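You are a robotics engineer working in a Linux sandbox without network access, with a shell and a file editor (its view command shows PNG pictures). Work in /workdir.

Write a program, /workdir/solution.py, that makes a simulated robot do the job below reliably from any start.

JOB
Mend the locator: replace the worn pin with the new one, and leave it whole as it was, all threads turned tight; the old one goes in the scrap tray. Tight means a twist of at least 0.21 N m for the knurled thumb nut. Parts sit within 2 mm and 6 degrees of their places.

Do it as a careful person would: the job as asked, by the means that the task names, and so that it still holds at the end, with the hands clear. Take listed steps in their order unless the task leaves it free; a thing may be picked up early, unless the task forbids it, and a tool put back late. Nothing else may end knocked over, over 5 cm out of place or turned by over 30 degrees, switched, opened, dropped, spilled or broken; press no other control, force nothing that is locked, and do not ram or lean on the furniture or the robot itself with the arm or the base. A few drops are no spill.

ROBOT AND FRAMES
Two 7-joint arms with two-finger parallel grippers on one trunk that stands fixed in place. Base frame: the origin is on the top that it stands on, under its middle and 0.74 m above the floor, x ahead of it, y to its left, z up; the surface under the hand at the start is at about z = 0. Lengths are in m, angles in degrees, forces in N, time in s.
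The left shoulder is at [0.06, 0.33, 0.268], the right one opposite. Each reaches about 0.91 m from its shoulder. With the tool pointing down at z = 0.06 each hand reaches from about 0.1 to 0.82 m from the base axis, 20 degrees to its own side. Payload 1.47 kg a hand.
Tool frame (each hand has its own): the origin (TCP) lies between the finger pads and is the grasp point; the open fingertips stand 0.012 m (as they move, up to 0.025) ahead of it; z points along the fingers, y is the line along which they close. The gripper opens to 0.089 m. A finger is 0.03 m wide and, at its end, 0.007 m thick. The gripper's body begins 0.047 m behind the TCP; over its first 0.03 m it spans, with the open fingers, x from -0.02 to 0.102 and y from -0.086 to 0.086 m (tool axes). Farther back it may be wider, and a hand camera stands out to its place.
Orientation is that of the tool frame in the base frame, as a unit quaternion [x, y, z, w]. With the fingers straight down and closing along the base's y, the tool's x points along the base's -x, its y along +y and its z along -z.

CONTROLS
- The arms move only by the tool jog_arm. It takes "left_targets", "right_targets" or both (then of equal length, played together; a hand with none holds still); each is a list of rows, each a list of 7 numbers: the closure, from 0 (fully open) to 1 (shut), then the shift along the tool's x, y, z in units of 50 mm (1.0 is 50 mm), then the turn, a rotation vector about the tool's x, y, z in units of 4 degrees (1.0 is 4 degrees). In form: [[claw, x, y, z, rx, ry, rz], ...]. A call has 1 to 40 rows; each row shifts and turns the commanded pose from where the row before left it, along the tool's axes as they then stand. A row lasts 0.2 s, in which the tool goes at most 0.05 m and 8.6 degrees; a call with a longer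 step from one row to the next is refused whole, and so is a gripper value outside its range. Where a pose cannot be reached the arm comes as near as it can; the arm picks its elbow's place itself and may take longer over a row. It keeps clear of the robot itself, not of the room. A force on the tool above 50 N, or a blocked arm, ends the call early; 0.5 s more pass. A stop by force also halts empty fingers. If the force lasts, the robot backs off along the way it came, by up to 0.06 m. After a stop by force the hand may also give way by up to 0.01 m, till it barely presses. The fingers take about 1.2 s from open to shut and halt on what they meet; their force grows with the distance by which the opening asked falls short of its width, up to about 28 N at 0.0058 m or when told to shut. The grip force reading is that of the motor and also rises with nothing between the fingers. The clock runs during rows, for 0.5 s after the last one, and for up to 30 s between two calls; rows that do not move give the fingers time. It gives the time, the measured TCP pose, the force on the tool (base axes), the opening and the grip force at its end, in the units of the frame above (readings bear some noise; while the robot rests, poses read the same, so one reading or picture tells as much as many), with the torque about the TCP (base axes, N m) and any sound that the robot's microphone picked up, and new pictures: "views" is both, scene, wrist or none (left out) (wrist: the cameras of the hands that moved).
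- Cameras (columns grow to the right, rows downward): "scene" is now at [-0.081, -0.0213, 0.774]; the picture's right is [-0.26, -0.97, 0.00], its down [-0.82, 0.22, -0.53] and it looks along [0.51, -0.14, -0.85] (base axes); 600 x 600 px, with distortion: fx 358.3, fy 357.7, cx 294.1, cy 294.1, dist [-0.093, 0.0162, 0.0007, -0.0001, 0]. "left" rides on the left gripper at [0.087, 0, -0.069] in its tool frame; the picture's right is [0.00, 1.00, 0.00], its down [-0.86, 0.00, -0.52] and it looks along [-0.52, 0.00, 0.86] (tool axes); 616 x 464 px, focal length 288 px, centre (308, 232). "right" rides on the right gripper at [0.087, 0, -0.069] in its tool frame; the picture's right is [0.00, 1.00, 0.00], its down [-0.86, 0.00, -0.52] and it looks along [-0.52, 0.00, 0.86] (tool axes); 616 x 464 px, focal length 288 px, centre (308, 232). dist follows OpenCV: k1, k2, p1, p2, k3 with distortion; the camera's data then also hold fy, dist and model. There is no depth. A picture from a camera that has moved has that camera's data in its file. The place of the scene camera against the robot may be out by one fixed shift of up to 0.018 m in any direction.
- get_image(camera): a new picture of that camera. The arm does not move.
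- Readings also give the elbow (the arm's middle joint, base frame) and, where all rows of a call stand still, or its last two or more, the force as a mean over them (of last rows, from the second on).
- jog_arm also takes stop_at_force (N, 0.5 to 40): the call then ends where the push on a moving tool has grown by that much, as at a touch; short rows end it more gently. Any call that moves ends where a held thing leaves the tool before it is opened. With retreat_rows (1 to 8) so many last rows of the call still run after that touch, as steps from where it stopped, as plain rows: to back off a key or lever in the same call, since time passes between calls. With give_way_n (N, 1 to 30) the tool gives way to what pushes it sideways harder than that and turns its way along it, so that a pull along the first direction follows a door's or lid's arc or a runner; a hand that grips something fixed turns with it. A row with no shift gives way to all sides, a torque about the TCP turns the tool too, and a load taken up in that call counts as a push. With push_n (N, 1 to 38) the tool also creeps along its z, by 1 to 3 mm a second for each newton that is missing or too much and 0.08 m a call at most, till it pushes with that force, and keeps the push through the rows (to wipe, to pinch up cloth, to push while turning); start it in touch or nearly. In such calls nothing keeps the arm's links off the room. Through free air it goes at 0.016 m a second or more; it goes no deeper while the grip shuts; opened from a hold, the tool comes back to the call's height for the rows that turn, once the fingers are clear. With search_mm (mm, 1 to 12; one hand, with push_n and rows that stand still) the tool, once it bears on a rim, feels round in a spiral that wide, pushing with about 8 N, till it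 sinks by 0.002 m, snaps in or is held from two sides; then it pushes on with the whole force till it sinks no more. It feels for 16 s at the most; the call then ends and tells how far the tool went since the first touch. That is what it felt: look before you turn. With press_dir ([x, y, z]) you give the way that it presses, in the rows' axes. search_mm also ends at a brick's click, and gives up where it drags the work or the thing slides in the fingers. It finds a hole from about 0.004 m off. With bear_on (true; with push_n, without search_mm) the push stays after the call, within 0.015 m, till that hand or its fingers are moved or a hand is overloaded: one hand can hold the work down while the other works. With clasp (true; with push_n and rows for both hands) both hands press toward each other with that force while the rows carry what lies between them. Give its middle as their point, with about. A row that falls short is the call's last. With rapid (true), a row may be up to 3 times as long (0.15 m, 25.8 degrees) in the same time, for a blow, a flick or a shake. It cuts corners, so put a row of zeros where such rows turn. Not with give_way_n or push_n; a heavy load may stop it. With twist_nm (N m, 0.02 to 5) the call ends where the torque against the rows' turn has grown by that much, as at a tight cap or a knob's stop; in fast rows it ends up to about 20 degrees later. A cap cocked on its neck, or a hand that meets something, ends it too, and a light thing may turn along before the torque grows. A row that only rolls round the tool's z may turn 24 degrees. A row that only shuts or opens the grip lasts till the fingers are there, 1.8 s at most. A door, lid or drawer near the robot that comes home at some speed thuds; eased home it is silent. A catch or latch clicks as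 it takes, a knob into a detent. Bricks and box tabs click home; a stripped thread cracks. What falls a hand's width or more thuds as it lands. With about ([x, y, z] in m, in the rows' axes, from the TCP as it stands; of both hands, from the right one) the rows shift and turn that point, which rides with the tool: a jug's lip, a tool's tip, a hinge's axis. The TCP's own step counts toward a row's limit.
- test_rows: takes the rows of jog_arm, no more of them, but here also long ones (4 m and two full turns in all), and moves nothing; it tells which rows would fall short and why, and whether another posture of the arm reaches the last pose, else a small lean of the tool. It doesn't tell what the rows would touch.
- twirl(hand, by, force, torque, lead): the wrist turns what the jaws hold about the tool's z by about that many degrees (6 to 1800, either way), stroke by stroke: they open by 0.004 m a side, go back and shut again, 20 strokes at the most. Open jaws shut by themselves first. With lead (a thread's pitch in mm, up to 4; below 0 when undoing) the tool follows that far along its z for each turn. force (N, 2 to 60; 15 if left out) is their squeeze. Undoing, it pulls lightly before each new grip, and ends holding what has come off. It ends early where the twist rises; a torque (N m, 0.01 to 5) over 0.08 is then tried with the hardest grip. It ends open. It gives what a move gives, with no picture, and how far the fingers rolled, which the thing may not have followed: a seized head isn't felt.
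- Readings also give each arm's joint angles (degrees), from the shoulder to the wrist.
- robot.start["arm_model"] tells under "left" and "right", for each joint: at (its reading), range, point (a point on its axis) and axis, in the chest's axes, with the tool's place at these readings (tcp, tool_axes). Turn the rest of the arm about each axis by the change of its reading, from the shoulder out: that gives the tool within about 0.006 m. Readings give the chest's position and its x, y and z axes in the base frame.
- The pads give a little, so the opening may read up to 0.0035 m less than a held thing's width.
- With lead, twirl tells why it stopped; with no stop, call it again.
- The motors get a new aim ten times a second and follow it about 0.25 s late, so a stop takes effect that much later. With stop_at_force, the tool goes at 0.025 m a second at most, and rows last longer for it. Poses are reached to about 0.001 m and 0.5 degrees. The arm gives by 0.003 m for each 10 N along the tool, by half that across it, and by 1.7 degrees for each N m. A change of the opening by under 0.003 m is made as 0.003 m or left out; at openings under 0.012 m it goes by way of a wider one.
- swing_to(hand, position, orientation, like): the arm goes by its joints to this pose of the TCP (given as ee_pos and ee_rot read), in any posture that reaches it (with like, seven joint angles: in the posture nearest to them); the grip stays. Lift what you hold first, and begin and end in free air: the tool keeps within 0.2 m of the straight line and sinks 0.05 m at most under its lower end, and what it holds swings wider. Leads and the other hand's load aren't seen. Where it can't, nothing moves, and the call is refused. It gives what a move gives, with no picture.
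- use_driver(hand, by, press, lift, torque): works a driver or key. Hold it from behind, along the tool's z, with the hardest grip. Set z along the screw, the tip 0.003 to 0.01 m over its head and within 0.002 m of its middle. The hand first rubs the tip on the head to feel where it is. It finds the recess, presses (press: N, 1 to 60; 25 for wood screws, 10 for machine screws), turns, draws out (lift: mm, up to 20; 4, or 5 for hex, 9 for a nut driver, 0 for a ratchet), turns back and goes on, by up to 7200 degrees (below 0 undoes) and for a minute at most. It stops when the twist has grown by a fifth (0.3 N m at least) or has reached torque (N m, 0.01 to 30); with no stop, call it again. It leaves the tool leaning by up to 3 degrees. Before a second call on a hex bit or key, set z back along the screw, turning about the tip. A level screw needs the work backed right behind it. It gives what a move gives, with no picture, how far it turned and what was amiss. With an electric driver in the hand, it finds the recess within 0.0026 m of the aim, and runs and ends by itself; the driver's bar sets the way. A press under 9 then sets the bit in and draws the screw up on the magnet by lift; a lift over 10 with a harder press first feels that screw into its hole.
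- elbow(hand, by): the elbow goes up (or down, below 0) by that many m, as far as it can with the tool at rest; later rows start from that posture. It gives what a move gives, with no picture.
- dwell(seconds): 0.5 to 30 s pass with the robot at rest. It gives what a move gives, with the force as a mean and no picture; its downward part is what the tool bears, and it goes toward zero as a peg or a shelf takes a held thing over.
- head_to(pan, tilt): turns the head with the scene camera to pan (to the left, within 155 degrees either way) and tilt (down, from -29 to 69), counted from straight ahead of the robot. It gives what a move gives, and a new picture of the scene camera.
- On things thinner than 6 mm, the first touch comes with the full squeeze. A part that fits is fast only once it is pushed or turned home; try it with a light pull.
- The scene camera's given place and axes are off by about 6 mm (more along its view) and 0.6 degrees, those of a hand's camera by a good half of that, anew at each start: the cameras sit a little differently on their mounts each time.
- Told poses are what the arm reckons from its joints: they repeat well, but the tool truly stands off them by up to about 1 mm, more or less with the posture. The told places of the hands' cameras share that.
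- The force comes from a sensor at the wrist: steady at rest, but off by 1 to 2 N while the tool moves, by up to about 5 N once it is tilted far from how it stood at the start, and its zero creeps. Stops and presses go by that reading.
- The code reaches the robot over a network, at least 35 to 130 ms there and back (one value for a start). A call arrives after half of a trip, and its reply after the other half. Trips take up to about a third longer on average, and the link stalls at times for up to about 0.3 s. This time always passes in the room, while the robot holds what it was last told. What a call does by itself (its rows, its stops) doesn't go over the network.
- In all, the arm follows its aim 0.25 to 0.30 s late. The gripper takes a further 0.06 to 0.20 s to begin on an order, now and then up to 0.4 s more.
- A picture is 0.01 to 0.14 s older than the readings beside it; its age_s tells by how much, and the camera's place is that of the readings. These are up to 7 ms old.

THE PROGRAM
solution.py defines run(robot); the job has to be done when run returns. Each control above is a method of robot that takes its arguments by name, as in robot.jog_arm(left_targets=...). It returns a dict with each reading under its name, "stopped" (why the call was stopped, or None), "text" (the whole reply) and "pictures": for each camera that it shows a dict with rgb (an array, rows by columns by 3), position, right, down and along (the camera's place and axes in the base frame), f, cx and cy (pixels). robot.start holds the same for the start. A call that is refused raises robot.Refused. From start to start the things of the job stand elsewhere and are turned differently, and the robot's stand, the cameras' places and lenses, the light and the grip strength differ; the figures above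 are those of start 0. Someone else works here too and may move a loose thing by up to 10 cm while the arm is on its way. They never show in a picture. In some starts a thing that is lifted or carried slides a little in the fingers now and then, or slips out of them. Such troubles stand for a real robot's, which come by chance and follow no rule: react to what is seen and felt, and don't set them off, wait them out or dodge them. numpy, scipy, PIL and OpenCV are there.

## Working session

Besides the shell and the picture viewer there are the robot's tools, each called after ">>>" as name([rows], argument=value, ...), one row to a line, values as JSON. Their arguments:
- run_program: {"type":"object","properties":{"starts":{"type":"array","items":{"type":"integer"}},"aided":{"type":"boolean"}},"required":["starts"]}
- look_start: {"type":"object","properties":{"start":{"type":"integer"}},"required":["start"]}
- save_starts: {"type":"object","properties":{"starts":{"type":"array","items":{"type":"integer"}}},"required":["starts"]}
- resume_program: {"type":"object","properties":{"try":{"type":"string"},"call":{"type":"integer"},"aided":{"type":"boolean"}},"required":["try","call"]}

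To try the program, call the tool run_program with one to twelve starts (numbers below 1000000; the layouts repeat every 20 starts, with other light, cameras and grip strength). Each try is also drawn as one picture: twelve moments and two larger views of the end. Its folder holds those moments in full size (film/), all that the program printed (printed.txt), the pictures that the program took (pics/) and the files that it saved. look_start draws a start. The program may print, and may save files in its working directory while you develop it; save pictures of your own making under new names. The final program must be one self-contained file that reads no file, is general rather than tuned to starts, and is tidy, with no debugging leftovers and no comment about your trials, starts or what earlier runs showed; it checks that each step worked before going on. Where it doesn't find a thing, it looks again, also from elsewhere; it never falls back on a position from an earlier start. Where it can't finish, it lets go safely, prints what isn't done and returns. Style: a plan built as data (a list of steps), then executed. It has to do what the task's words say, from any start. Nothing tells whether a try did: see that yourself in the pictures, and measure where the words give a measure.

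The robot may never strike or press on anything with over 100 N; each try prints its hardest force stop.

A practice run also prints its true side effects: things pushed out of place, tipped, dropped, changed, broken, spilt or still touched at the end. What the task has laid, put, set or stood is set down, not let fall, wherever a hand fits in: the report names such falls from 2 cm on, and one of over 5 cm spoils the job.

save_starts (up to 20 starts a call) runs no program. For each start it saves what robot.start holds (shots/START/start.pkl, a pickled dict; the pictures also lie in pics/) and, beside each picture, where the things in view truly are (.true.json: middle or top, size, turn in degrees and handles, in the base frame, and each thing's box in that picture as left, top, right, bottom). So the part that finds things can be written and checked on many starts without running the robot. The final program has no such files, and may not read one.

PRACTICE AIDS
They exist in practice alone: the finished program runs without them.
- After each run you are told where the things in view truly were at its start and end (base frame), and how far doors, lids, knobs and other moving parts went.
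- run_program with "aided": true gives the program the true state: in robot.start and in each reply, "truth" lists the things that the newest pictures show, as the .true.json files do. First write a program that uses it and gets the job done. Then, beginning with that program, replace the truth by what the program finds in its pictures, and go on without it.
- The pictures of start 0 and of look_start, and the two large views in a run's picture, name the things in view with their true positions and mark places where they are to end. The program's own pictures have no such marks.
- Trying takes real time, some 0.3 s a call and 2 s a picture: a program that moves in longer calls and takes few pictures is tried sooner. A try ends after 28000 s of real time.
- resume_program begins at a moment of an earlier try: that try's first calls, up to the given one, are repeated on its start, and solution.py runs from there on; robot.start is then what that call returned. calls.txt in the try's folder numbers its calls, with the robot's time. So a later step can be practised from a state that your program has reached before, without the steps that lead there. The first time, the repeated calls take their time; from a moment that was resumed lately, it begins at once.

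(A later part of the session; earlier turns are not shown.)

>>> run_program(starts=[1,2,3,4,5,6,7,8,29,32,35,39], aided=true)

```text
start 1: the program crashed; ended at 11 s after 4 calls; force stops 0; side effects: none; picture: runs/009_start1/film.png
truly, at the start (base frame, m): new pin middle [0.39, 0.25, 0.053], turned -90.0 degrees; blue keeper plate middle [0.335, 0.05, 0.11], turned -90.0 degrees; black rest block middle [0.335, 0.05, 0.127], turned -90.0 degrees; knurled thumb nut middle [0.335, 0.092, 0.141], turned -90.0 degrees; knurled thumb nut middle [0.335, 0.008, 0.141], turned -90.0 degrees; worn pin middle [0.335, 0.05, 0.124], turned -90.0 degrees; loc scrap top [0.434, -0.244, 0.004], turned -74.0 degrees; leaflet middle [0.582, 0.127, 0.133], turned -91.0 degrees; scrap tray middle [0.434, -0.244, 0.018], turned -74.0 degrees
truly, at the end (base frame, m): new pin middle [0.39, 0.25, 0.053], turned -90.0 degrees; blue keeper plate middle [0.335, 0.05, 0.11], turned -90.0 degrees; black rest block middle [0.335, 0.05, 0.127], turned -90.0 degrees; knurled thumb nut middle [0.335, 0.092, 0.141], turned -90.0 degrees; knurled thumb nut middle [0.335, 0.008, 0.141], turned -90.0 degrees; worn pin middle [0.335, 0.05, 0.124], turned -90.0 degrees; loc scrap top [0.434, -0.244, 0.004], turned -74.0 degrees; scrap tray middle [0.434, -0.244, 0.018], turned -74.0 degrees
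Traceback (most recent call last):
  File "solution.py", line 249, in run
    h.go([0.24,-0.2*s,0.38],0,15); h.look()
                                   ~~~~~~^^
  File "solution.py", line 234, in _look
    v=_look0(s); r=s.reply; p=r['pictures'][s.name]; _n[0]+=1; v.number=_n[0]
  File "solution.py", line 211, in look
    return View(self.camera, self.reply["pictures"][self.name], self.pose.at, self.opening)
                                                                ^^^^^^^^^
  File "solution.py", line 90, in pose
    return Pose(Rotation.from_quat(self.reading("ee_rot")).as_matrix(), self.reading("ee_pos"))
                                   ~~~~~~~~~~~~^^^^^^^^^^
  File "solution.py", line 86, in reading
    return np.array(self.reply[f"{self.name}_{what}"])
                    ~~~~~~~~~~^^^^^^^^^^^^^^^^^^^^^^^
KeyError: 'left_ee_rot'

start 2: the program crashed; ended at 10 s after 4 calls; force stops 0; side effects: none; picture: runs/009_start2/film.png
truly, at the start (base frame, m): new pin middle [0.34, 0.35, 0.053], turned -90.0 degrees; blue keeper plate middle [0.285, 0.15, 0.11], turned -90.0 degrees; black rest block middle [0.285, 0.15, 0.127], turned -90.0 degrees; knurled thumb nut middle [0.285, 0.192, 0.141], turned -90.0 degrees; knurled thumb nut middle [0.285, 0.108, 0.141], turned -90.0 degrees; worn pin middle [0.285, 0.15, 0.124], turned -90.0 degrees; loc scrap top [0.266, -0.116, 0.004], turned -120.0 degrees; leaflet middle [0.608, 0.158, 0.133], turned -95.0 degrees; scrap tray middle [0.266, -0.116, 0.018], turned -120.0 degrees
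truly, at the end (base frame, m): new pin middle [0.34, 0.35, 0.053], turned -90.0 degrees; blue keeper plate middle [0.285, 0.15, 0.11], turned -90.0 degrees; black rest block middle [0.285, 0.15, 0.127], turned -90.0 degrees; knurled thumb nut middle [0.285, 0.192, 0.141], turned -90.0 degrees; knurled thumb nut middle [0.285, 0.108, 0.141], turned -90.0 degrees; worn pin middle [0.285, 0.15, 0.124], turned -90.0 degrees; loc scrap top [0.266, -0.116, 0.004], turned -120.0 degrees
Traceback (most recent call last):
  File "solution.py", line 249, in run
    h.go([0.24,-0.2*s,0.38],0,15); h.look()
                                   ~~~~~~^^
  File "solution.py", line 234, in _look
    v=_look0(s); r=s.reply; p=r['pictures'][s.name]; _n[0]+=1; v.number=_n[0]
  File "solution.py", line 211, in look
    return View(self.camera, self.reply["pictures"][self.name], self.pose.at, self.opening)
                                                                ^^^^^^^^^
  File "solution.py", line 90, in pose
    return Pose(Rotation.from_quat(self.reading("ee_rot")).as_matrix(), self.reading("ee_pos"))
                                   ~~~~~~~~~~~~^^^^^^^^^^
  File "solution.py", line 86, in reading
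    return np.array(self.reply[f"{self.name}_{what}"])
                    ~~~~~~~~~~^^^^^^^^^^^^^^^^^^^^^^^
KeyError: 'left_ee_rot'

start 3: the program crashed; ended at 11 s after 4 calls; force stops 0; side effects: none; picture: runs/009_start3/film.png
truly, at the start (base frame, m): new pin middle [0.29, 0.35, 0.053], turned -90.0 degrees; blue keeper plate middle [0.235, 0.15, 0.11], turned -90.0 degrees; black rest block middle [0.235, 0.15, 0.127], turned -90.0 degrees; knurled thumb nut middle [0.235, 0.192, 0.141], turned -90.0 degrees; knurled thumb nut middle [0.235, 0.108, 0.141], turned -90.0 degrees; worn pin middle [0.235, 0.15, 0.124], turned -90.0 degrees; loc scrap top [0.284, -0.124, 0.004], turned -112.0 degrees; leaflet middle [0.538, 0.198, 0.133], turned -103.0 degrees; scrap tray middle [0.284, -0.124, 0.018], turned -112.0 degrees
truly, at the end (base frame, m): new pin middle [0.29, 0.35, 0.053], turned -90.0 degrees; blue keeper plate middle [0.235, 0.15, 0.11], turned -90.0 degrees; black rest block middle [0.235, 0.15, 0.127], turned -90.0 degrees; knurled thumb nut middle [0.235, 0.192, 0.141], turned -90.0 degrees; knurled thumb nut middle [0.235, 0.108, 0.141], turned -90.0 degrees; worn pin middle [0.235, 0.15, 0.124], turned -90.0 degrees; loc scrap top [0.284, -0.124, 0.004], turned -112.0 degrees; leaflet middle [0.538, 0.198, 0.133], turned -103.0 degrees
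Traceback (most recent call last):
  File "solution.py", line 249, in run
    h.go([0.24,-0.2*s,0.38],0,15); h.look()
                                   ~~~~~~^^
  File "solution.py", line 234, in _look
    v=_look0(s); r=s.reply; p=r['pictures'][s.name]; _n[0]+=1; v.number=_n[0]
  File "solution.py", line 211, in look
    return View(self.camera, self.reply["pictures"][self.name], self.pose.at, self.opening)
                                                                ^^^^^^^^^
  File "solution.py", line 90, in pose
    return Pose(Rotation.from_quat(self.reading("ee_rot")).as_matrix(), self.reading("ee_pos"))
                                   ~~~~~~~~~~~~^^^^^^^^^^
  File "solution.py", line 86, in reading
    return np.array(self.reply[f"{self.name}_{what}"])
                    ~~~~~~~~~~^^^^^^^^^^^^^^^^^^^^^^^
KeyError: 'left_ee_rot'

start 4: the program crashed; ended at 0 s after 1 calls; force stops 0; side effects: none; picture: runs/009_start4/film.png
truly, at the start (base frame, m): new pin middle [0.34, 0.2, 0.053], turned -90.0 degrees; blue keeper plate middle [0.285, 0.0, 0.11], turned -90.0 degrees; black rest block middle [0.285, 0.0, 0.127], turned -90.0 degrees; knurled thumb nut middle [0.285, 0.042, 0.141], turned -90.0 degrees; knurled thumb nut middle [0.285, -0.042, 0.141], turned -90.0 degrees; worn pin middle [0.285, 0.0, 0.124], turned -90.0 degrees; loc scrap top [0.444, -0.267, 0.004], turned -112.0 degrees; leaflet middle [0.499, 0.129, 0.133], turned -80.0 degrees; scrap tray middle [0.444, -0.267, 0.018], turned -112.0 degrees
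truly, at the end (base frame, m): new pin middle [0.34, 0.2, 0.053], turned -90.0 degrees; blue keeper plate middle [0.285, 0.0, 0.11], turned -90.0 degrees; black rest block middle [0.285, 0.0, 0.127], turned -90.0 degrees; knurled thumb nut middle [0.285, 0.042, 0.141], turned -90.0 degrees; knurled thumb nut middle [0.285, -0.042, 0.141], turned -90.0 degrees; worn pin middle [0.285, 0.0, 0.124], turned -90.0 degrees; loc scrap top [0.444, -0.267, 0.004], turned -112.0 degrees; leaflet middle [0.499, 0.129, 0.133], turned -80.0 degrees; scrap tray middle [0.444, -0.267, 0.018], turned -112.0 degrees
Traceback (most recent call last):
  File "solution.py", line 246, in run
    for h in H.values(): park(h)
                         ~~~~^^^
  File "solution.py", line 243, in park
    p=np.array([0.28,-0.48*h.side,0.34]); h.go(p,h.roll_at(p,-120),0)
                                          ~~~~^^^^^^^^^^^^^^^^^^^^^^^
  File "solution.py", line 158, in go
    self.glide([(point, self.roll if roll is None else roll, self.tilt if tilt is None else tilt)], step)
    ~~~~~~~~~~^^^^^^^^^^^^^^^^^^^^^^^^^^^^^^^^^^^^^^^^^^^^^^^^^^^^^^^^^^^^^^^^^^^^^^^^^^^^^^^^^^^^^^^^^^^
  File "solution.py", line 161, in glide
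    stopped = self.follow(waypoints, step)
  File "solution.py", line 150, in follow
    stopped = self.jog(self.rows(waypoints, step, 7.0), **options)
  File "solution.py", line 227, in _jog
    st=_jog0(s,rows,**kw); r=s.reply; n=s.name
  File "solution.py", line 143, in jog
    self.reply = self.robot.jog_arm(**{f"{self.name}_targets": rows[k:k + 40]}, **options)
                 ~~~~~~~~~~~~~~~~~~^^^^^^^^^^^^^^^^^^^^^^^^^^^^^^^^^^^^^^^^^^^^^^^^^^^^^^^
Refused: -0.0011261261261261701 is not a number from 0 to 1

start 5: the program crashed; ended at 0 s after 1 calls; force stops 0; side effects: none; picture: runs/009_start5/film.png
truly, at the start (base frame, m): new pin middle [0.39, 0.3, 0.053], turned -90.0 degrees; blue keeper plate middle [0.335, 0.1, 0.11], turned -90.0 degrees; black rest block middle [0.335, 0.1, 0.127], turned -90.0 degrees; knurled thumb nut middle [0.335, 0.142, 0.141], turned -90.0 degrees; knurled thumb nut middle [0.335, 0.058, 0.141], turned -90.0 degrees; worn pin middle [0.335, 0.1, 0.124], turned -90.0 degrees; loc scrap top [0.527, -0.144, 0.004], turned -113.0 degrees; leaflet middle [0.548, 0.211, 0.133], turned -95.0 degrees; scrap tray middle [0.527, -0.144, 0.018], turned -113.0 degrees
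truly, at the end (base frame, m): new pin middle [0.39, 0.3, 0.053], turned -90.0 degrees; blue keeper plate middle [0.335, 0.1, 0.11], turned -90.0 degrees; black rest block middle [0.335, 0.1, 0.127], turned -90.0 degrees; knurled thumb nut middle [0.335, 0.142, 0.141], turned -90.0 degrees; knurled thumb nut middle [0.335, 0.058, 0.141], turned -90.0 degrees; worn pin middle [0.335, 0.1, 0.124], turned -90.0 degrees; loc scrap top [0.527, -0.144, 0.004], turned -113.0 degrees; leaflet middle [0.548, 0.211, 0.133], turned -95.0 degrees; scrap tray middle [0.527, -0.144, 0.018], turned -113.0 degrees
Traceback (most recent call last):
  File "solution.py", line 246, in run
    for h in H.values(): park(h)
                         ~~~~^^^
  File "solution.py", line 243, in park
    p=np.array([0.28,-0.48*h.side,0.34]); h.go(p,h.roll_at(p,-120),0)
                                          ~~~~^^^^^^^^^^^^^^^^^^^^^^^
  File "solution.py", line 158, in go
    self.glide([(point, self.roll if roll is None else roll, self.tilt if tilt is None else tilt)], step)
    ~~~~~~~~~~^^^^^^^^^^^^^^^^^^^^^^^^^^^^^^^^^^^^^^^^^^^^^^^^^^^^^^^^^^^^^^^^^^^^^^^^^^^^^^^^^^^^^^^^^^^
  File "solution.py", line 161, in glide
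    stopped = self.follow(waypoints, step)
  File "solution.py", line 150, in follow
    stopped = self.jog(self.rows(waypoints, step, 7.0), **options)
  File "solution.py", line 227, in _jog
    st=_jog0(s,rows,**kw); r=s.reply; n=s.name
  File "solution.py", line 143, in jog
    self.reply = self.robot.jog_arm(**{f"{self.name}_targets": rows[k:k + 40]}, **options)
                 ~~~~~~~~~~~~~~~~~~^^^^^^^^^^^^^^^^^^^^^^^^^^^^^^^^^^^^^^^^^^^^^^^^^^^^^^^
Refused: -0.0011261261261261701 is not a number from 0 to 1

start 6: the program crashed; ended at 11 s after 4 calls; force stops 0; side effects: none; picture: runs/009_start6/film.png
truly, at the start (base frame, m): new pin middle [0.29, 0.35, 0.053], turned -90.0 degrees; blue keeper plate middle [0.235, 0.15, 0.11], turned -90.0 degrees; black rest block middle [0.235, 0.15, 0.127], turned -90.0 degrees; knurled thumb nut middle [0.235, 0.192, 0.141], turned -90.0 degrees; knurled thumb nut middle [0.235, 0.108, 0.141], turned -90.0 degrees; worn pin middle [0.235, 0.15, 0.124], turned -90.0 degrees; loc scrap top [0.253, -0.157, 0.004], turned -116.0 degrees; leaflet middle [0.512, 0.19, 0.133], turned -87.0 degrees; scrap tray middle [0.253, -0.157, 0.018], turned -116.0 degrees
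truly, at the end (base frame, m): new pin middle [0.29, 0.35, 0.053], turned -90.0 degrees; blue keeper plate middle [0.235, 0.15, 0.11], turned -90.0 degrees; black rest block middle [0.235, 0.15, 0.127], turned -90.0 degrees; knurled thumb nut middle [0.235, 0.192, 0.141], turned -90.0 degrees; knurled thumb nut middle [0.235, 0.108, 0.141], turned -90.0 degrees; worn pin middle [0.235, 0.15, 0.124], turned -90.0 degrees; loc scrap top [0.253, -0.157, 0.004], turned -116.0 degrees; leaflet middle [0.512, 0.19, 0.133], turned -87.0 degrees
Traceback (most recent call last):
  File "solution.py", line 249, in run
    h.go([0.24,-0.2*s,0.38],0,15); h.look()
                                   ~~~~~~^^
  File "solution.py", line 234, in _look
    v=_look0(s); r=s.reply; p=r['pictures'][s.name]; _n[0]+=1; v.number=_n[0]
  File "solution.py", line 211, in look
    return View(self.camera, self.reply["pictures"][self.name], self.pose.at, self.opening)
                                                                ^^^^^^^^^
  File "solution.py", line 90, in pose
    return Pose(Rotation.from_quat(self.reading("ee_rot")).as_matrix(), self.reading("ee_pos"))
                                   ~~~~~~~~~~~~^^^^^^^^^^
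  File "solution.py", line 86, in reading
    return np.array(self.reply[f"{self.name}_{what}"])
                    ~~~~~~~~~~^^^^^^^^^^^^^^^^^^^^^^^
KeyError: 'left_ee_rot'

start 7: the program crashed; ended at 0 s after 1 calls; force stops 0; side effects: none; picture: runs/009_start7/film.png
truly, at the start (base frame, m): new pin middle [0.34, 0.15, 0.053], turned -90.0 degrees; blue keeper plate middle [0.285, -0.05, 0.11], turned -90.0 degrees; black rest block middle [0.285, -0.05, 0.127], turned -90.0 degrees; knurled thumb nut middle [0.285, -0.008, 0.141], turned -90.0 degrees; knurled thumb nut middle [0.285, -0.092, 0.141], turned -90.0 degrees; worn pin middle [0.285, -0.05, 0.124], turned -90.0 degrees; loc scrap top [0.293, -0.265, 0.004], turned -99.0 degrees; leaflet middle [0.623, 0.033, 0.133], turned -88.0 degrees; scrap tray middle [0.293, -0.265, 0.018], turned -99.0 degrees
truly, at the end (base frame, m): new pin middle [0.34, 0.15, 0.053], turned -90.0 degrees; blue keeper plate middle [0.285, -0.05, 0.11], turned -90.0 degrees; black rest block middle [0.285, -0.05, 0.127], turned -90.0 degrees; knurled thumb nut middle [0.285, -0.008, 0.141], turned -90.0 degrees; knurled thumb nut middle [0.285, -0.092, 0.141], turned -90.0 degrees; worn pin middle [0.285, -0.05, 0.124], turned -90.0 degrees; loc scrap top [0.293, -0.265, 0.004], turned -99.0 degrees; leaflet middle [0.623, 0.033, 0.133], turned -88.0 degrees; scrap tray middle [0.293, -0.265, 0.018], turned -99.0 degrees
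Traceback (most recent call last):
  File "solution.py", line 246, in run
    for h in H.values(): park(h)
                         ~~~~^^^
  File "solution.py", line 243, in park
    p=np.array([0.28,-0.48*h.side,0.34]); h.go(p,h.roll_at(p,-120),0)
                                          ~~~~^^^^^^^^^^^^^^^^^^^^^^^
  File "solution.py", line 158, in go
    self.glide([(point, self.roll if roll is None else roll, self.tilt if tilt is None else tilt)], step)
    ~~~~~~~~~~^^^^^^^^^^^^^^^^^^^^^^^^^^^^^^^^^^^^^^^^^^^^^^^^^^^^^^^^^^^^^^^^^^^^^^^^^^^^^^^^^^^^^^^^^^^
  File "solution.py", line 161, in glide
    stopped = self.follow(waypoints, step)
  File "solution.py", line 150, in follow
    stopped = self.jog(self.rows(waypoints, step, 7.0), **options)
  File "solution.py", line 227, in _jog
    st=_jog0(s,rows,**kw); r=s.reply; n=s.name
  File "solution.py", line 143, in jog
    self.reply = self.robot.jog_arm(**{f"{self.name}_targets": rows[k:k + 40]}, **options)
                 ~~~~~~~~~~~~~~~~~~^^^^^^^^^^^^^^^^^^^^^^^^^^^^^^^^^^^^^^^^^^^^^^^^^^^^^^^
Refused: -0.0011261261261261701 is not a number from 0 to 1

start 8: the program crashed; ended at 0 s after 1 calls; force stops 0; side effects: none; picture: runs/009_start8/film.png
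truly, at the start (base frame, m): new pin middle [0.29, 0.15, 0.053], turned -90.0 degrees; blue keeper plate middle [0.235, -0.05, 0.11], turned -90.0 degrees; black rest block middle [0.235, -0.05, 0.127], turned -90.0 degrees; knurled thumb nut middle [0.235, -0.008, 0.141], turned -90.0 degrees; knurled thumb nut middle [0.235, -0.092, 0.141], turned -90.0 degrees; worn pin middle [0.235, -0.05, 0.124], turned -90.0 degrees; loc scrap top [0.325, -0.33, 0.004], turned -76.0 degrees; leaflet middle [0.547, -0.151, 0.133], turned -98.0 degrees; scrap tray middle [0.325, -0.33, 0.018], turned -76.0 degrees
truly, at the end (base frame, m): new pin middle [0.29, 0.15, 0.053], turned -90.0 degrees; blue keeper plate middle [0.235, -0.05, 0.11], turned -90.0 degrees; black rest block middle [0.235, -0.05, 0.127], turned -90.0 degrees; knurled thumb nut middle [0.235, -0.008, 0.141], turned -90.0 degrees; knurled thumb nut middle [0.235, -0.092, 0.141], turned -90.0 degrees; worn pin middle [0.235, -0.05, 0.124], turned -90.0 degrees; loc scrap top [0.325, -0.33, 0.004], turned -76.0 degrees; leaflet middle [0.547, -0.151, 0.133], turned -98.0 degrees; scrap tray middle [0.325, -0.33, 0.018], turned -76.0 degrees
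Traceback (most recent call last):
  File "solution.py", line 246, in run
    for h in H.values(): park(h)
                         ~~~~^^^
  File "solution.py", line 243, in park
    p=np.array([0.28,-0.48*h.side,0.34]); h.go(p,h.roll_at(p,-120),0)
                                          ~~~~^^^^^^^^^^^^^^^^^^^^^^^
  File "solution.py", line 158, in go
    self.glide([(point, self.roll if roll is None else roll, self.tilt if tilt is None else tilt)], step)
    ~~~~~~~~~~^^^^^^^^^^^^^^^^^^^^^^^^^^^^^^^^^^^^^^^^^^^^^^^^^^^^^^^^^^^^^^^^^^^^^^^^^^^^^^^^^^^^^^^^^^^
  File "solution.py", line 161, in glide
    stopped = self.follow(waypoints, step)
  File "solution.py", line 150, in follow
    stopped = self.jog(self.rows(waypoints, step, 7.0), **options)
  File "solution.py", line 227, in _jog
    st=_jog0(s,rows,**kw); r=s.reply; n=s.name
  File "solution.py", line 143, in jog
    self.reply = self.robot.jog_arm(**{f"{self.name}_targets": rows[k:k + 40]}, **options)
                 ~~~~~~~~~~~~~~~~~~^^^^^^^^^^^^^^^^^^^^^^^^^^^^^^^^^^^^^^^^^^^^^^^^^^^^^^^
Refused: -0.0011261261261261701 is not a number from 0 to 1

start 29: the program crashed; ended at 0 s after 1 calls; force stops 0; side effects: none; picture: runs/009_start29/film.png
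truly, at the start (base frame, m): new pin middle [0.39, 0.3, 0.053], turned -90.0 degrees; blue keeper plate middle [0.335, 0.1, 0.11], turned -90.0 degrees; black rest block middle [0.335, 0.1, 0.127], turned -90.0 degrees; knurled thumb nut middle [0.335, 0.142, 0.141], turned -90.0 degrees; knurled thumb nut middle [0.335, 0.058, 0.141], turned -90.0 degrees; worn pin middle [0.335, 0.1, 0.124], turned -90.0 degrees; loc scrap top [0.322, -0.096, 0.004], turned -116.0 degrees; leaflet middle [0.574, 0.178, 0.133], turned -85.0 degrees; scrap tray middle [0.322, -0.096, 0.018], turned -116.0 degrees
truly, at the end (base frame, m): new pin middle [0.39, 0.3, 0.053], turned -90.0 degrees; blue keeper plate middle [0.335, 0.1, 0.11], turned -90.0 degrees; black rest block middle [0.335, 0.1, 0.127], turned -90.0 degrees; knurled thumb nut middle [0.335, 0.142, 0.141], turned -90.0 degrees; knurled thumb nut middle [0.335, 0.058, 0.141], turned -90.0 degrees; worn pin middle [0.335, 0.1, 0.124], turned -90.0 degrees; loc scrap top [0.322, -0.096, 0.004], turned -116.0 degrees; leaflet middle [0.574, 0.178, 0.133], turned -85.0 degrees; scrap tray middle [0.322, -0.096, 0.018], turned -116.0 degrees
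Traceback (most recent call last):
  File "solution.py", line 246, in run
    for h in H.values(): park(h)
                         ~~~~^^^
  File "solution.py", line 243, in park
    p=np.array([0.28,-0.48*h.side,0.34]); h.go(p,h.roll_at(p,-120),0)
                                          ~~~~^^^^^^^^^^^^^^^^^^^^^^^
  File "solution.py", line 158, in go
    self.glide([(point, self.roll if roll is None else roll, self.tilt if tilt is None else tilt)], step)
    ~~~~~~~~~~^^^^^^^^^^^^^^^^^^^^^^^^^^^^^^^^^^^^^^^^^^^^^^^^^^^^^^^^^^^^^^^^^^^^^^^^^^^^^^^^^^^^^^^^^^^
  File "solution.py", line 161, in glide
    stopped = self.follow(waypoints, step)
  File "solution.py", line 150, in follow
    stopped = self.jog(self.rows(waypoints, step, 7.0), **options)
  File "solution.py", line 227, in _jog
    st=_jog0(s,rows,**kw); r=s.reply; n=s.name
  File "solution.py", line 143, in jog
    self.reply = self.robot.jog_arm(**{f"{self.name}_targets": rows[k:k + 40]}, **options)
                 ~~~~~~~~~~~~~~~~~~^^^^^^^^^^^^^^^^^^^^^^^^^^^^^^^^^^^^^^^^^^^^^^^^^^^^^^^
Refused: -0.0011261261261261701 is not a number from 0 to 1

start 32: the program crashed; ended at 10 s after 4 calls; force stops 0; side effects: none; picture: runs/009_start32/film.png
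truly, at the start (base frame, m): new pin middle [0.29, 0.2, 0.053], turned -90.0 degrees; blue keeper plate middle [0.235, 0.0, 0.11], turned -90.0 degrees; black rest block middle [0.235, 0.0, 0.127], turned -90.0 degrees; knurled thumb nut middle [0.235, 0.042, 0.141], turned -90.0 degrees; knurled thumb nut middle [0.235, -0.042, 0.141], turned -90.0 degrees; worn pin middle [0.235, 0.0, 0.124], turned -90.0 degrees; loc scrap top [0.316, -0.292, 0.004], turned -65.0 degrees; leaflet middle [0.538, -0.029, 0.133], turned -96.0 degrees; scrap tray middle [0.316, -0.292, 0.018], turned -65.0 degrees
truly, at the end (base frame, m): new pin middle [0.29, 0.2, 0.053], turned -90.0 degrees; blue keeper plate middle [0.235, 0.0, 0.11], turned -90.0 degrees; black rest block middle [0.235, 0.0, 0.127], turned -90.0 degrees; knurled thumb nut middle [0.235, 0.042, 0.141], turned -90.0 degrees; knurled thumb nut middle [0.235, -0.042, 0.141], turned -90.0 degrees; worn pin middle [0.235, 0.0, 0.124], turned -90.0 degrees; loc scrap top [0.316, -0.292, 0.004], turned -65.0 degrees; scrap tray middle [0.316, -0.292, 0.018], turned -65.0 degrees
Traceback (most recent call last):
  File "solution.py", line 249, in run
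    h.go([0.24,-0.2*s,0.38],0,15); h.look()
                                   ~~~~~~^^
  File "solution.py", line 234, in _look
    v=_look0(s); r=s.reply; p=r['pictures'][s.name]; _n[0]+=1; v.number=_n[0]
  File "solution.py", line 211, in look
    return View(self.camera, self.reply["pictures"][self.name], self.pose.at, self.opening)
                                                                ^^^^^^^^^
  File "solution.py", line 90, in pose
    return Pose(Rotation.from_quat(self.reading("ee_rot")).as_matrix(), self.reading("ee_pos"))
                                   ~~~~~~~~~~~~^^^^^^^^^^
  File "solution.py", line 86, in reading
    return np.array(self.reply[f"{self.name}_{what}"])
                    ~~~~~~~~~~^^^^^^^^^^^^^^^^^^^^^^^
KeyError: 'left_ee_rot'

start 35: the program crashed; ended at 10 s after 4 calls; force stops 0; side effects: none; picture: runs/009_start35/film.png
truly, at the start (base frame, m): new pin middle [0.34, 0.2, 0.053], turned -90.0 degrees; blue keeper plate middle [0.285, 0.0, 0.11], turned -90.0 degrees; black rest block middle [0.285, 0.0, 0.127], turned -90.0 degrees; knurled thumb nut middle [0.285, 0.042, 0.141], turned -90.0 degrees; knurled thumb nut middle [0.285, -0.042, 0.141], turned -90.0 degrees; worn pin middle [0.285, 0.0, 0.124], turned -90.0 degrees; loc scrap top [0.28, -0.243, 0.004], turned -91.0 degrees; leaflet middle [0.507, 0.129, 0.133], turned -92.0 degrees; scrap tray middle [0.28, -0.243, 0.018], turned -91.0 degrees
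truly, at the end (base frame, m): new pin middle [0.34, 0.2, 0.053], turned -90.0 degrees; blue keeper plate middle [0.285, 0.0, 0.11], turned -90.0 degrees; black rest block middle [0.285, 0.0, 0.127], turned -90.0 degrees; knurled thumb nut middle [0.285, 0.042, 0.141], turned -90.0 degrees; knurled thumb nut middle [0.285, -0.042, 0.141], turned -90.0 degrees; worn pin middle [0.285, 0.0, 0.124], turned -90.0 degrees; loc scrap top [0.28, -0.243, 0.004], turned -91.0 degrees; leaflet middle [0.507, 0.129, 0.133], turned -92.0 degrees; scrap tray middle [0.28, -0.243, 0.018], turned -91.0 degrees
Traceback (most recent call last):
  File "solution.py", line 249, in run
    h.go([0.24,-0.2*s,0.38],0,15); h.look()
                                   ~~~~~~^^
  File "solution.py", line 234, in _look
    v=_look0(s); r=s.reply; p=r['pictures'][s.name]; _n[0]+=1; v.number=_n[0]
  File "solution.py", line 211, in look
    return View(self.camera, self.reply["pictures"][self.name], self.pose.at, self.opening)
                                                                ^^^^^^^^^
  File "solution.py", line 90, in pose
    return Pose(Rotation.from_quat(self.reading("ee_rot")).as_matrix(), self.reading("ee_pos"))
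                                   ~~~~~~~~~~~~^^^^^^^^^^
  File "solution.py", line 86, in reading
    return np.array(self.reply[f"{self.name}_{what}"])
                    ~~~~~~~~~~^^^^^^^^^^^^^^^^^^^^^^^
KeyError: 'left_ee_rot'

start 39: the program crashed; ended at 11 s after 4 calls; force stops 0; side effects: none; picture: runs/009_start39/film.png
truly, at the start (base frame, m): new pin middle [0.34, 0.35, 0.053], turned -90.0 degrees; blue keeper plate middle [0.285, 0.15, 0.11], turned -90.0 degrees; black rest block middle [0.285, 0.15, 0.127], turned -90.0 degrees; knurled thumb nut middle [0.285, 0.192, 0.141], turned -90.0 degrees; knurled thumb nut middle [0.285, 0.108, 0.141], turned -90.0 degrees; worn pin middle [0.285, 0.15, 0.124], turned -90.0 degrees; loc scrap top [0.257, -0.088, 0.004], turned -118.0 degrees; leaflet middle [0.56, 0.095, 0.133], turned -91.0 degrees
truly, at the end (base frame, m): new pin middle [0.34, 0.35, 0.053], turned -90.0 degrees; blue keeper plate middle [0.285, 0.15, 0.11], turned -90.0 degrees; black rest block middle [0.285, 0.15, 0.127], turned -90.0 degrees; knurled thumb nut middle [0.285, 0.192, 0.141], turned -90.0 degrees; knurled thumb nut middle [0.285, 0.108, 0.141], turned -90.0 degrees; worn pin middle [0.285, 0.15, 0.124], turned -90.0 degrees; loc scrap top [0.257, -0.088, 0.004], turned -118.0 degrees; leaflet middle [0.56, 0.095, 0.133], turned -91.0 degrees
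Traceback (most recent call last):
  File "solution.py", line 249, in run
    h.go([0.24,-0.2*s,0.38],0,15); h.look()
                                   ~~~~~~^^
  File "solution.py", line 234, in _look
    v=_look0(s); r=s.reply; p=r['pictures'][s.name]; _n[0]+=1; v.number=_n[0]
  File "solution.py", line 211, in look
    return View(self.camera, self.reply["pictures"][self.name], self.pose.at, self.opening)
                                                                ^^^^^^^^^
  File "solution.py", line 90, in pose
    return Pose(Rotation.from_quat(self.reading("ee_rot")).as_matrix(), self.reading("ee_pos"))
                                   ~~~~~~~~~~~~^^^^^^^^^^
  File "solution.py", line 86, in reading
    return np.array(self.reply[f"{self.name}_{what}"])
                    ~~~~~~~~~~^^^^^^^^^^^^^^^^^^^^^^^
KeyError: 'left_ee_rot'
```

```bash
cd /workdir && ls -la . dev runs && cat dev/p0_head.py && cat dev/p2_hand.py
```

```text
.:
total 44
drwxr-xr-x  7 agent agent  4096 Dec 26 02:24 .
drwxr-xr-x 22 root  root   4096 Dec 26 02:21 ..
drwxr-xr-x  2 agent agent  4096 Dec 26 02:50 dev
-rw-r--r--  1 agent agent   534 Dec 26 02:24 lst.py
drwxr-xr-x  2 agent agent  4096 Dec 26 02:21 pics
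drwxr-xr-x 21 agent agent  4096 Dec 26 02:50 runs
drwxr-xr-x 22 agent agent  4096 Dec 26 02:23 shots
-rw-r--r--  1 agent agent 10661 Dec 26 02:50 solution.py
drwxr-xr-x  3 agent agent  4096 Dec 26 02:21 start0

dev:
total 68
drwxr-xr-x 2 agent agent 4096 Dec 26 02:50 .
drwxr-xr-x 7 agent agent 4096 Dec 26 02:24 ..
-rw-r--r-- 1 agent agent  604 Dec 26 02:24 e1.py
-rw-r--r-- 1 agent agent  931 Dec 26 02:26 e2.py
-rw-r--r-- 1 agent agent 1303 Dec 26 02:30 e3.py
-rw-r--r-- 1 agent agent 1553 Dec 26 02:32 e4.py
-rw-r--r-- 1 agent agent 1455 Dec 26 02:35 e5.py
-rw-r--r-- 1 agent agent 1937 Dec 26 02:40 e6.py
-rw-r--r-- 1 agent agent 1797 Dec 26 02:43 e7.py
-rw-r--r-- 1 agent agent  746 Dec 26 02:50 e8.py
-rw-r--r-- 1 agent agent 1490 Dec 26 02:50 hooks.py
-rw-r--r-- 1 agent agent 3400 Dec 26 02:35 lib.py
-rw-r--r-- 1 agent agent  420 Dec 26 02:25 mont.py
-rw-r--r-- 1 agent agent 1423 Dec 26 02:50 p0_head.py
-rw-r--r-- 1 agent agent 6942 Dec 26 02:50 p2_hand.py

runs:
total 84
drwxr-xr-x 21 agent agent 4096 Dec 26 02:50 .
drwxr-xr-x  7 agent agent 4096 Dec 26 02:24 ..
drwxr-xr-x  4 agent agent 4096 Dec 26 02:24 002_start0
drwxr-xr-x  4 agent agent 4096 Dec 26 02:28 003_start0
drwxr-xr-x  4 agent agent 4096 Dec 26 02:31 004_start0
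drwxr-xr-x  4 agent agent 4096 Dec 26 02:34 005_start0
drwxr-xr-x  4 agent agent 4096 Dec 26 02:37 006_start0
drwxr-xr-x  4 agent agent 4096 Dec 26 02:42 007_start0
drwxr-xr-x  4 agent agent 4096 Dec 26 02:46 008_start0
drwxr-xr-x  4 agent agent 4096 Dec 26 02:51 009_start1
drwxr-xr-x  4 agent agent 4096 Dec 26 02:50 009_start2
drwxr-xr-x  4 agent agent 4096 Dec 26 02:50 009_start29
drwxr-xr-x  4 agent agent 4096 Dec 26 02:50 009_start3
drwxr-xr-x  4 agent agent 4096 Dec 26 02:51 009_start32
drwxr-xr-x  4 agent agent 4096 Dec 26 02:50 009_start35
drwxr-xr-x  4 agent agent 4096 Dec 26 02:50 009_start39
drwxr-xr-x  4 agent agent 4096 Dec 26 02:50 009_start4
drwxr-xr-x  4 agent agent 4096 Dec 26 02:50 009_start5
drwxr-xr-x  4 agent agent 4096 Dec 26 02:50 009_start6
drwxr-xr-x  4 agent agent 4096 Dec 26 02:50 009_start7
drwxr-xr-x  4 agent agent 4096 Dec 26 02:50 009_start8
"""Mend the locator: swap its worn pin for the new one and screw it together again.

Lengths are in metres, angles in degrees, forces in newtons. A hand's attitude is a roll about the
vertical and then a tilt about the line along which the fingers close (above 0: camera side up).
"""
from collections import namedtuple
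from itertools import product

import cv2
import numpy as np
from scipy import ndimage
from scipy.optimize import least_squares
from scipy.spatial.transform import Rotation

UP = np.array([0.0, 0.0, 1.0])


class Trouble(Exception):
    """Something did not go as it should; the step may be tried again."""


# ---------------------------------------------------------------- geometry

Pose = namedtuple("Pose", "axes at")


def turn(axis, degrees):
    return Rotation.from_euler(axis, degrees, degrees=True).as_matrix()


def apply(pose, points):
    return np.asarray(points) @ pose.axes.T + pose.at


def compose(outer, inner):
    return Pose(outer.axes @ inner.axes, apply(outer, inner.at))


def invert(pose):
    return Pose(pose.axes.T, -pose.axes.T @ pose.at)


def heading(vector):
    return np.degrees(np.arctan2(vector[1], vector[0]))


def wrap(angle, period=360.0):
    return (angle + period / 2) % period - period / 2


def attitude(roll, tilt=0.0):
    return turn("y", 180) @ turn("z", roll) @ turn("y", tilt)


def at_height(point, z):
    return np.array([point[0], point[1], z])


# ---------------------------------------------------------------- hands

FULL_OPENING = 0.0888
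TRAVEL_Z = 0.23


def fingertip(opening):
    """How far the fingertips stand ahead of the TCP."""
    return np.interp(opening, [0.0, 0.022, 0.036, 0.049, 0.062, 0.089],
                     [0.0246, 0.0254, 0.0246, 0.0232, 0.0208, 0.0122])


class Hand:
    """One arm with its gripper and camera. `aim` is the pose that the arm was last told to hold."""

    def __init__(self, robot, name):
        self.robot, self.name, self.reply = robot, name, robot.start
        self.side = 1 if name == "right" else -1
        self.shoulder = np.array(robot.start["arm_model"][name]["point"][0][:2])
        self.camera = Camera()
        self.closure, self.roll = 1 - self.opening / FULL_OPENING, 0.0
        self.adopt_pose()

    def reading(self, what):
        return np.array(self.reply[f"{self.name}_{what}"])

    @property
    def pose(self):
        return Pose(Rotation.from_quat(self.reading("ee_rot")).as_matrix(), self.reading("ee_pos"))

    @property
    def opening(self):
        return float(self.reading("grip_width"))

    def adopt_pose(self):
        self.aim = self.pose
        self.roll += wrap(90 - heading(self.aim.axes[:, 1]) - self.roll)
        self.tilt = np.degrees(np.arctan2(self.aim.axes[2, 0], -self.aim.axes[2, 2]))

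    def reach(self, point):
        return np.linalg.norm(np.asarray(point)[..., :2] - self.shoulder, axis=-1)

    def roll_at(self, point, wrist):
        """The roll at which the last joint reads about `wrist` with the tool over this point."""
        return self.side * (wrist + 180) - heading(point[:2] - self.shoulder)

    def rolls_like(self, roll, point, period=360.0):
        """The rolls that equal this one within the period and that the wrist can take, easiest first."""
        easy = self.roll_at(point, -70)
        rolls = [roll + period * (k + round((easy - roll) / period)) for k in range(-2, 3)]
        return sorted((r for r in rolls if abs(r - self.roll_at(point, 0)) <= 165), key=lambda r: abs(r - easy))

    def rows(self, waypoints, step, swing):
        """Rows from the aim through waypoints (point, roll, tilt), at most `step` and `swing` each."""
        rows, last, start = [], self.aim, np.r_[self.aim.at, self.roll, self.tilt]
        for point, roll, tilt in waypoints:
            end = np.r_[point, roll, tilt]
            span = end - start
            count = int(np.ceil(max(np.linalg.norm(span[:3]) / step, np.linalg.norm(span[3:]) / swing, 0.5)))
            for k in range(1, count + 1):
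                state = start + span * k / count
                pose = Pose(attitude(*state[3:]), state[:3])
                change = compose(invert(last), pose)
                twist = Rotation.from_matrix(change.axes).as_rotvec(degrees=True)
                rows.append([float(v) for v in (self.closure, *change.at / 0.05, *twist / 4)])
                last = pose
            start = end
        return rows

    def can_follow(self, waypoints):
        rows = self.rows(waypoints, 0.12, 45)
        if len(rows) > 40:
            return False
        try:
            return "every row is in reach" in self.robot.test_rows(**{f"{self.name}_targets": rows})["text"]
        except self.robot.Refused:
            return False

    def jog(self, rows, **options):
        """Plays rows; tells why they were stopped, if they were."""
        for k in range(0, len(rows), 40):
            self.reply = self.robot.jog_arm(**{f"{self.name}_targets": rows[k:k + 40]}, **options)
            if self.reply["stopped"]:
                self.adopt_pose()
                return self.reply["stopped"]
        return None

    def follow(self, waypoints, step=0.035, **options):
        stopped = self.jog(self.rows(waypoints, step, 7.0), **options)
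        if not stopped:
            point, self.roll, self.tilt = waypoints[-1]
            self.aim = Pose(attitude(self.roll, self.tilt), np.array(point, float))
        return stopped

    def go(self, point, roll=None, tilt=None, step=0.035):
        """A move through free air."""
        self.glide([(point, self.roll if roll is None else roll, self.tilt if tilt is None else tilt)], step)

    def glide(self, waypoints, step=0.035):
        stopped = self.follow(waypoints, step)
        if stopped:
            raise Trouble(f"the {self.name} arm was stopped ({stopped})")
        if np.linalg.norm(self.pose.at - self.aim.at) > 0.012:
            self.adopt_pose()
            raise Trouble(f"the {self.name} arm fell short of its aim")

    def route(self, point, roll, tilt, height=TRAVEL_Z):
        """Waypoints up, across and down to a pose."""
        here = self.aim.at
        return [(at_height(here, max(here[2], height)), self.roll, self.tilt),
                (at_height(point, max(point[2], height)), roll, tilt), (point, roll, tilt)]

    def settle(self, point, roll=None, tilt=None, within=0.0005):
        """Goes to a pose in free air and corrects what the arm's friction leaves over."""
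        roll, tilt = self.roll if roll is None else roll, self.tilt if tilt is None else tilt
        self.go(point, roll, tilt, step=0.02)
        for _ in range(3):
            lean = Rotation.from_matrix(self.aim.axes.T @ self.pose.axes).as_rotvec(degrees=True)
            miss = self.pose.at - point
            if np.abs(miss).max() <= within and np.abs(lean).max() <= 0.4:
                break
            share = 0.7 if np.abs(miss).max() < 0.0012 else 1.0
            self.aim = Pose(self.aim.axes @ Rotation.from_rotvec(share * lean, degrees=True).as_matrix(),
                            self.aim.at + share * miss)
            self.go(point, roll, tilt)

    def feel(self, point, force, step=0.003):
        """Moves slowly toward a point; True if something was touched on the way."""
        stopped = self.follow([(point, self.roll, self.tilt)], step, stop_at_force=force)
        if stopped and "left the tool" in stopped:
            raise Trouble(f"the {self.name} hand lost what it held")
        return bool(stopped)

    def twist(self, degrees, sink=0.0, step=20.0, **options):
        """Rolls about the tool's own axis while sinking along it; tells why it was stopped."""
        count = int(np.ceil(abs(degrees) / step))
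        row = [float(v) for v in (self.closure, 0, 0, sink / count / 0.05, 0, 0, degrees / count / 4)]
        self.roll += degrees
        stopped = self.jog([row] * count, **options)
        if not stopped:
            self.aim = compose(self.aim, Pose(turn("z", degrees), np.array([0, 0, sink])))
        return stopped

    def open_to(self, opening):
        self.closure = float(np.clip(1 - opening / FULL_OPENING, 0, 1))
        self.jog([[self.closure, 0, 0, 0, 0, 0, 0]])

    def look(self):
        self.reply = self.robot.get_image(camera=self.name)
        return View(self.camera, self.reply["pictures"][self.name], self.pose.at, self.opening)
```

```bash
cd /workdir && cat dev/hooks.py dev/e8.py /tmp/stub.py
```

```text
import json as _json, os as _os
np.set_printoptions(precision=4, suppress=True, linewidth=200)
_f=lambda v,k=1:'('+' '.join(f'{x:.{k}f}' for x in v)+')'
import sys as _sys
def _who():
    fr=_sys._getframe(2); out=[]
    while fr and len(out)<4:
        n=fr.f_code.co_name
        if n not in ('jog','follow','glide','_jog','_look','<lambda>','run','_run'): out.append(n)
        fr=fr.f_back
    return '<'.join(out[:3])
_jog0=Hand.jog
def _jog(s,rows,**kw):
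    st=_jog0(s,rows,**kw); r=s.reply; n=s.name
    with open('moves.txt','a') as o:
        print(f"[{r['time']:.0f}] {_who()} {n[0]} {_f(s.pose.at*1000)} r{90-heading(s.pose.axes[:,1]):.1f} t{np.degrees(np.arctan2(s.pose.axes[2,0],-s.pose.axes[2,2])):.1f} F{_f(r[n+'_force'])} Tz{r[n+'_torque'][2]:.2f} w{s.opening*1000:.1f} q{_f(r[n+'_joint angles'],0)} {str(st or '')[-200:][:70]} {[l for l in r['text'].splitlines() if 'sound' in l or 'heard' in l] or ''}",file=o)
    return st
Hand.jog=_jog
_look0=Hand.look; _n=[0]
def _look(s):
    v=_look0(s); r=s.reply; p=r['pictures'][s.name]; _n[0]+=1; v.number=_n[0]
    with open('views.jsonl','a') as o:
        print(_json.dumps(dict(n=_n[0],who=_who(),hand=s.name,time=r['time'],at=list(s.pose.at),opening=s.opening,mount=list(getattr(s.camera,'mount',[])),pic={k:(np.asarray(x).tolist()) for k,x in p.items() if k!='rgb'},truth=r.get('truth'))),file=o)
    with open('moves.txt','a') as o: print(f"[{r['time']:.0f}] VIEW {_n[0]} {_who()}",file=o)
    return v
Hand.look=_look
def run(robot):
    H={n:Hand(robot,n) for n in ('left','right')}
    def park(h):
        p=np.array([0.28,-0.48*h.side,0.34]); h.go(p,h.roll_at(p,-120),0)
    tr=[t for t in robot.start['truth'] if t['name']=='blue keeper plate'][0]
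    c=np.array(tr['centre'])
    for h in H.values(): park(h)
    for n in ('left','right'):
        h=H[n]; s=h.side
        h.go([0.24,-0.2*s,0.38],0,15); h.look()
        h.go([0.24,0.02*s,0.38],0,15); h.look()
        for dx,dy,z,r,t in ((0.03,0.0,0.27,0,0),(0,0.0,0.2,0,0),(0.0,0.03,0.21,90,0),(0.04,-0.04,0.25,90,20),(0.0,0,0.205,180,0),(0.02,0.03,0.23,240,0)):
            R=attitude(r*s)
            h.go(at_height(c,z)+R@[dx,dy,0],r*s,t); h.look()
        h.go(at_height(c,0.3),90*s,0)
        park(h)
class Camera: pass
class View:
    def __init__(s,*a): pass
```

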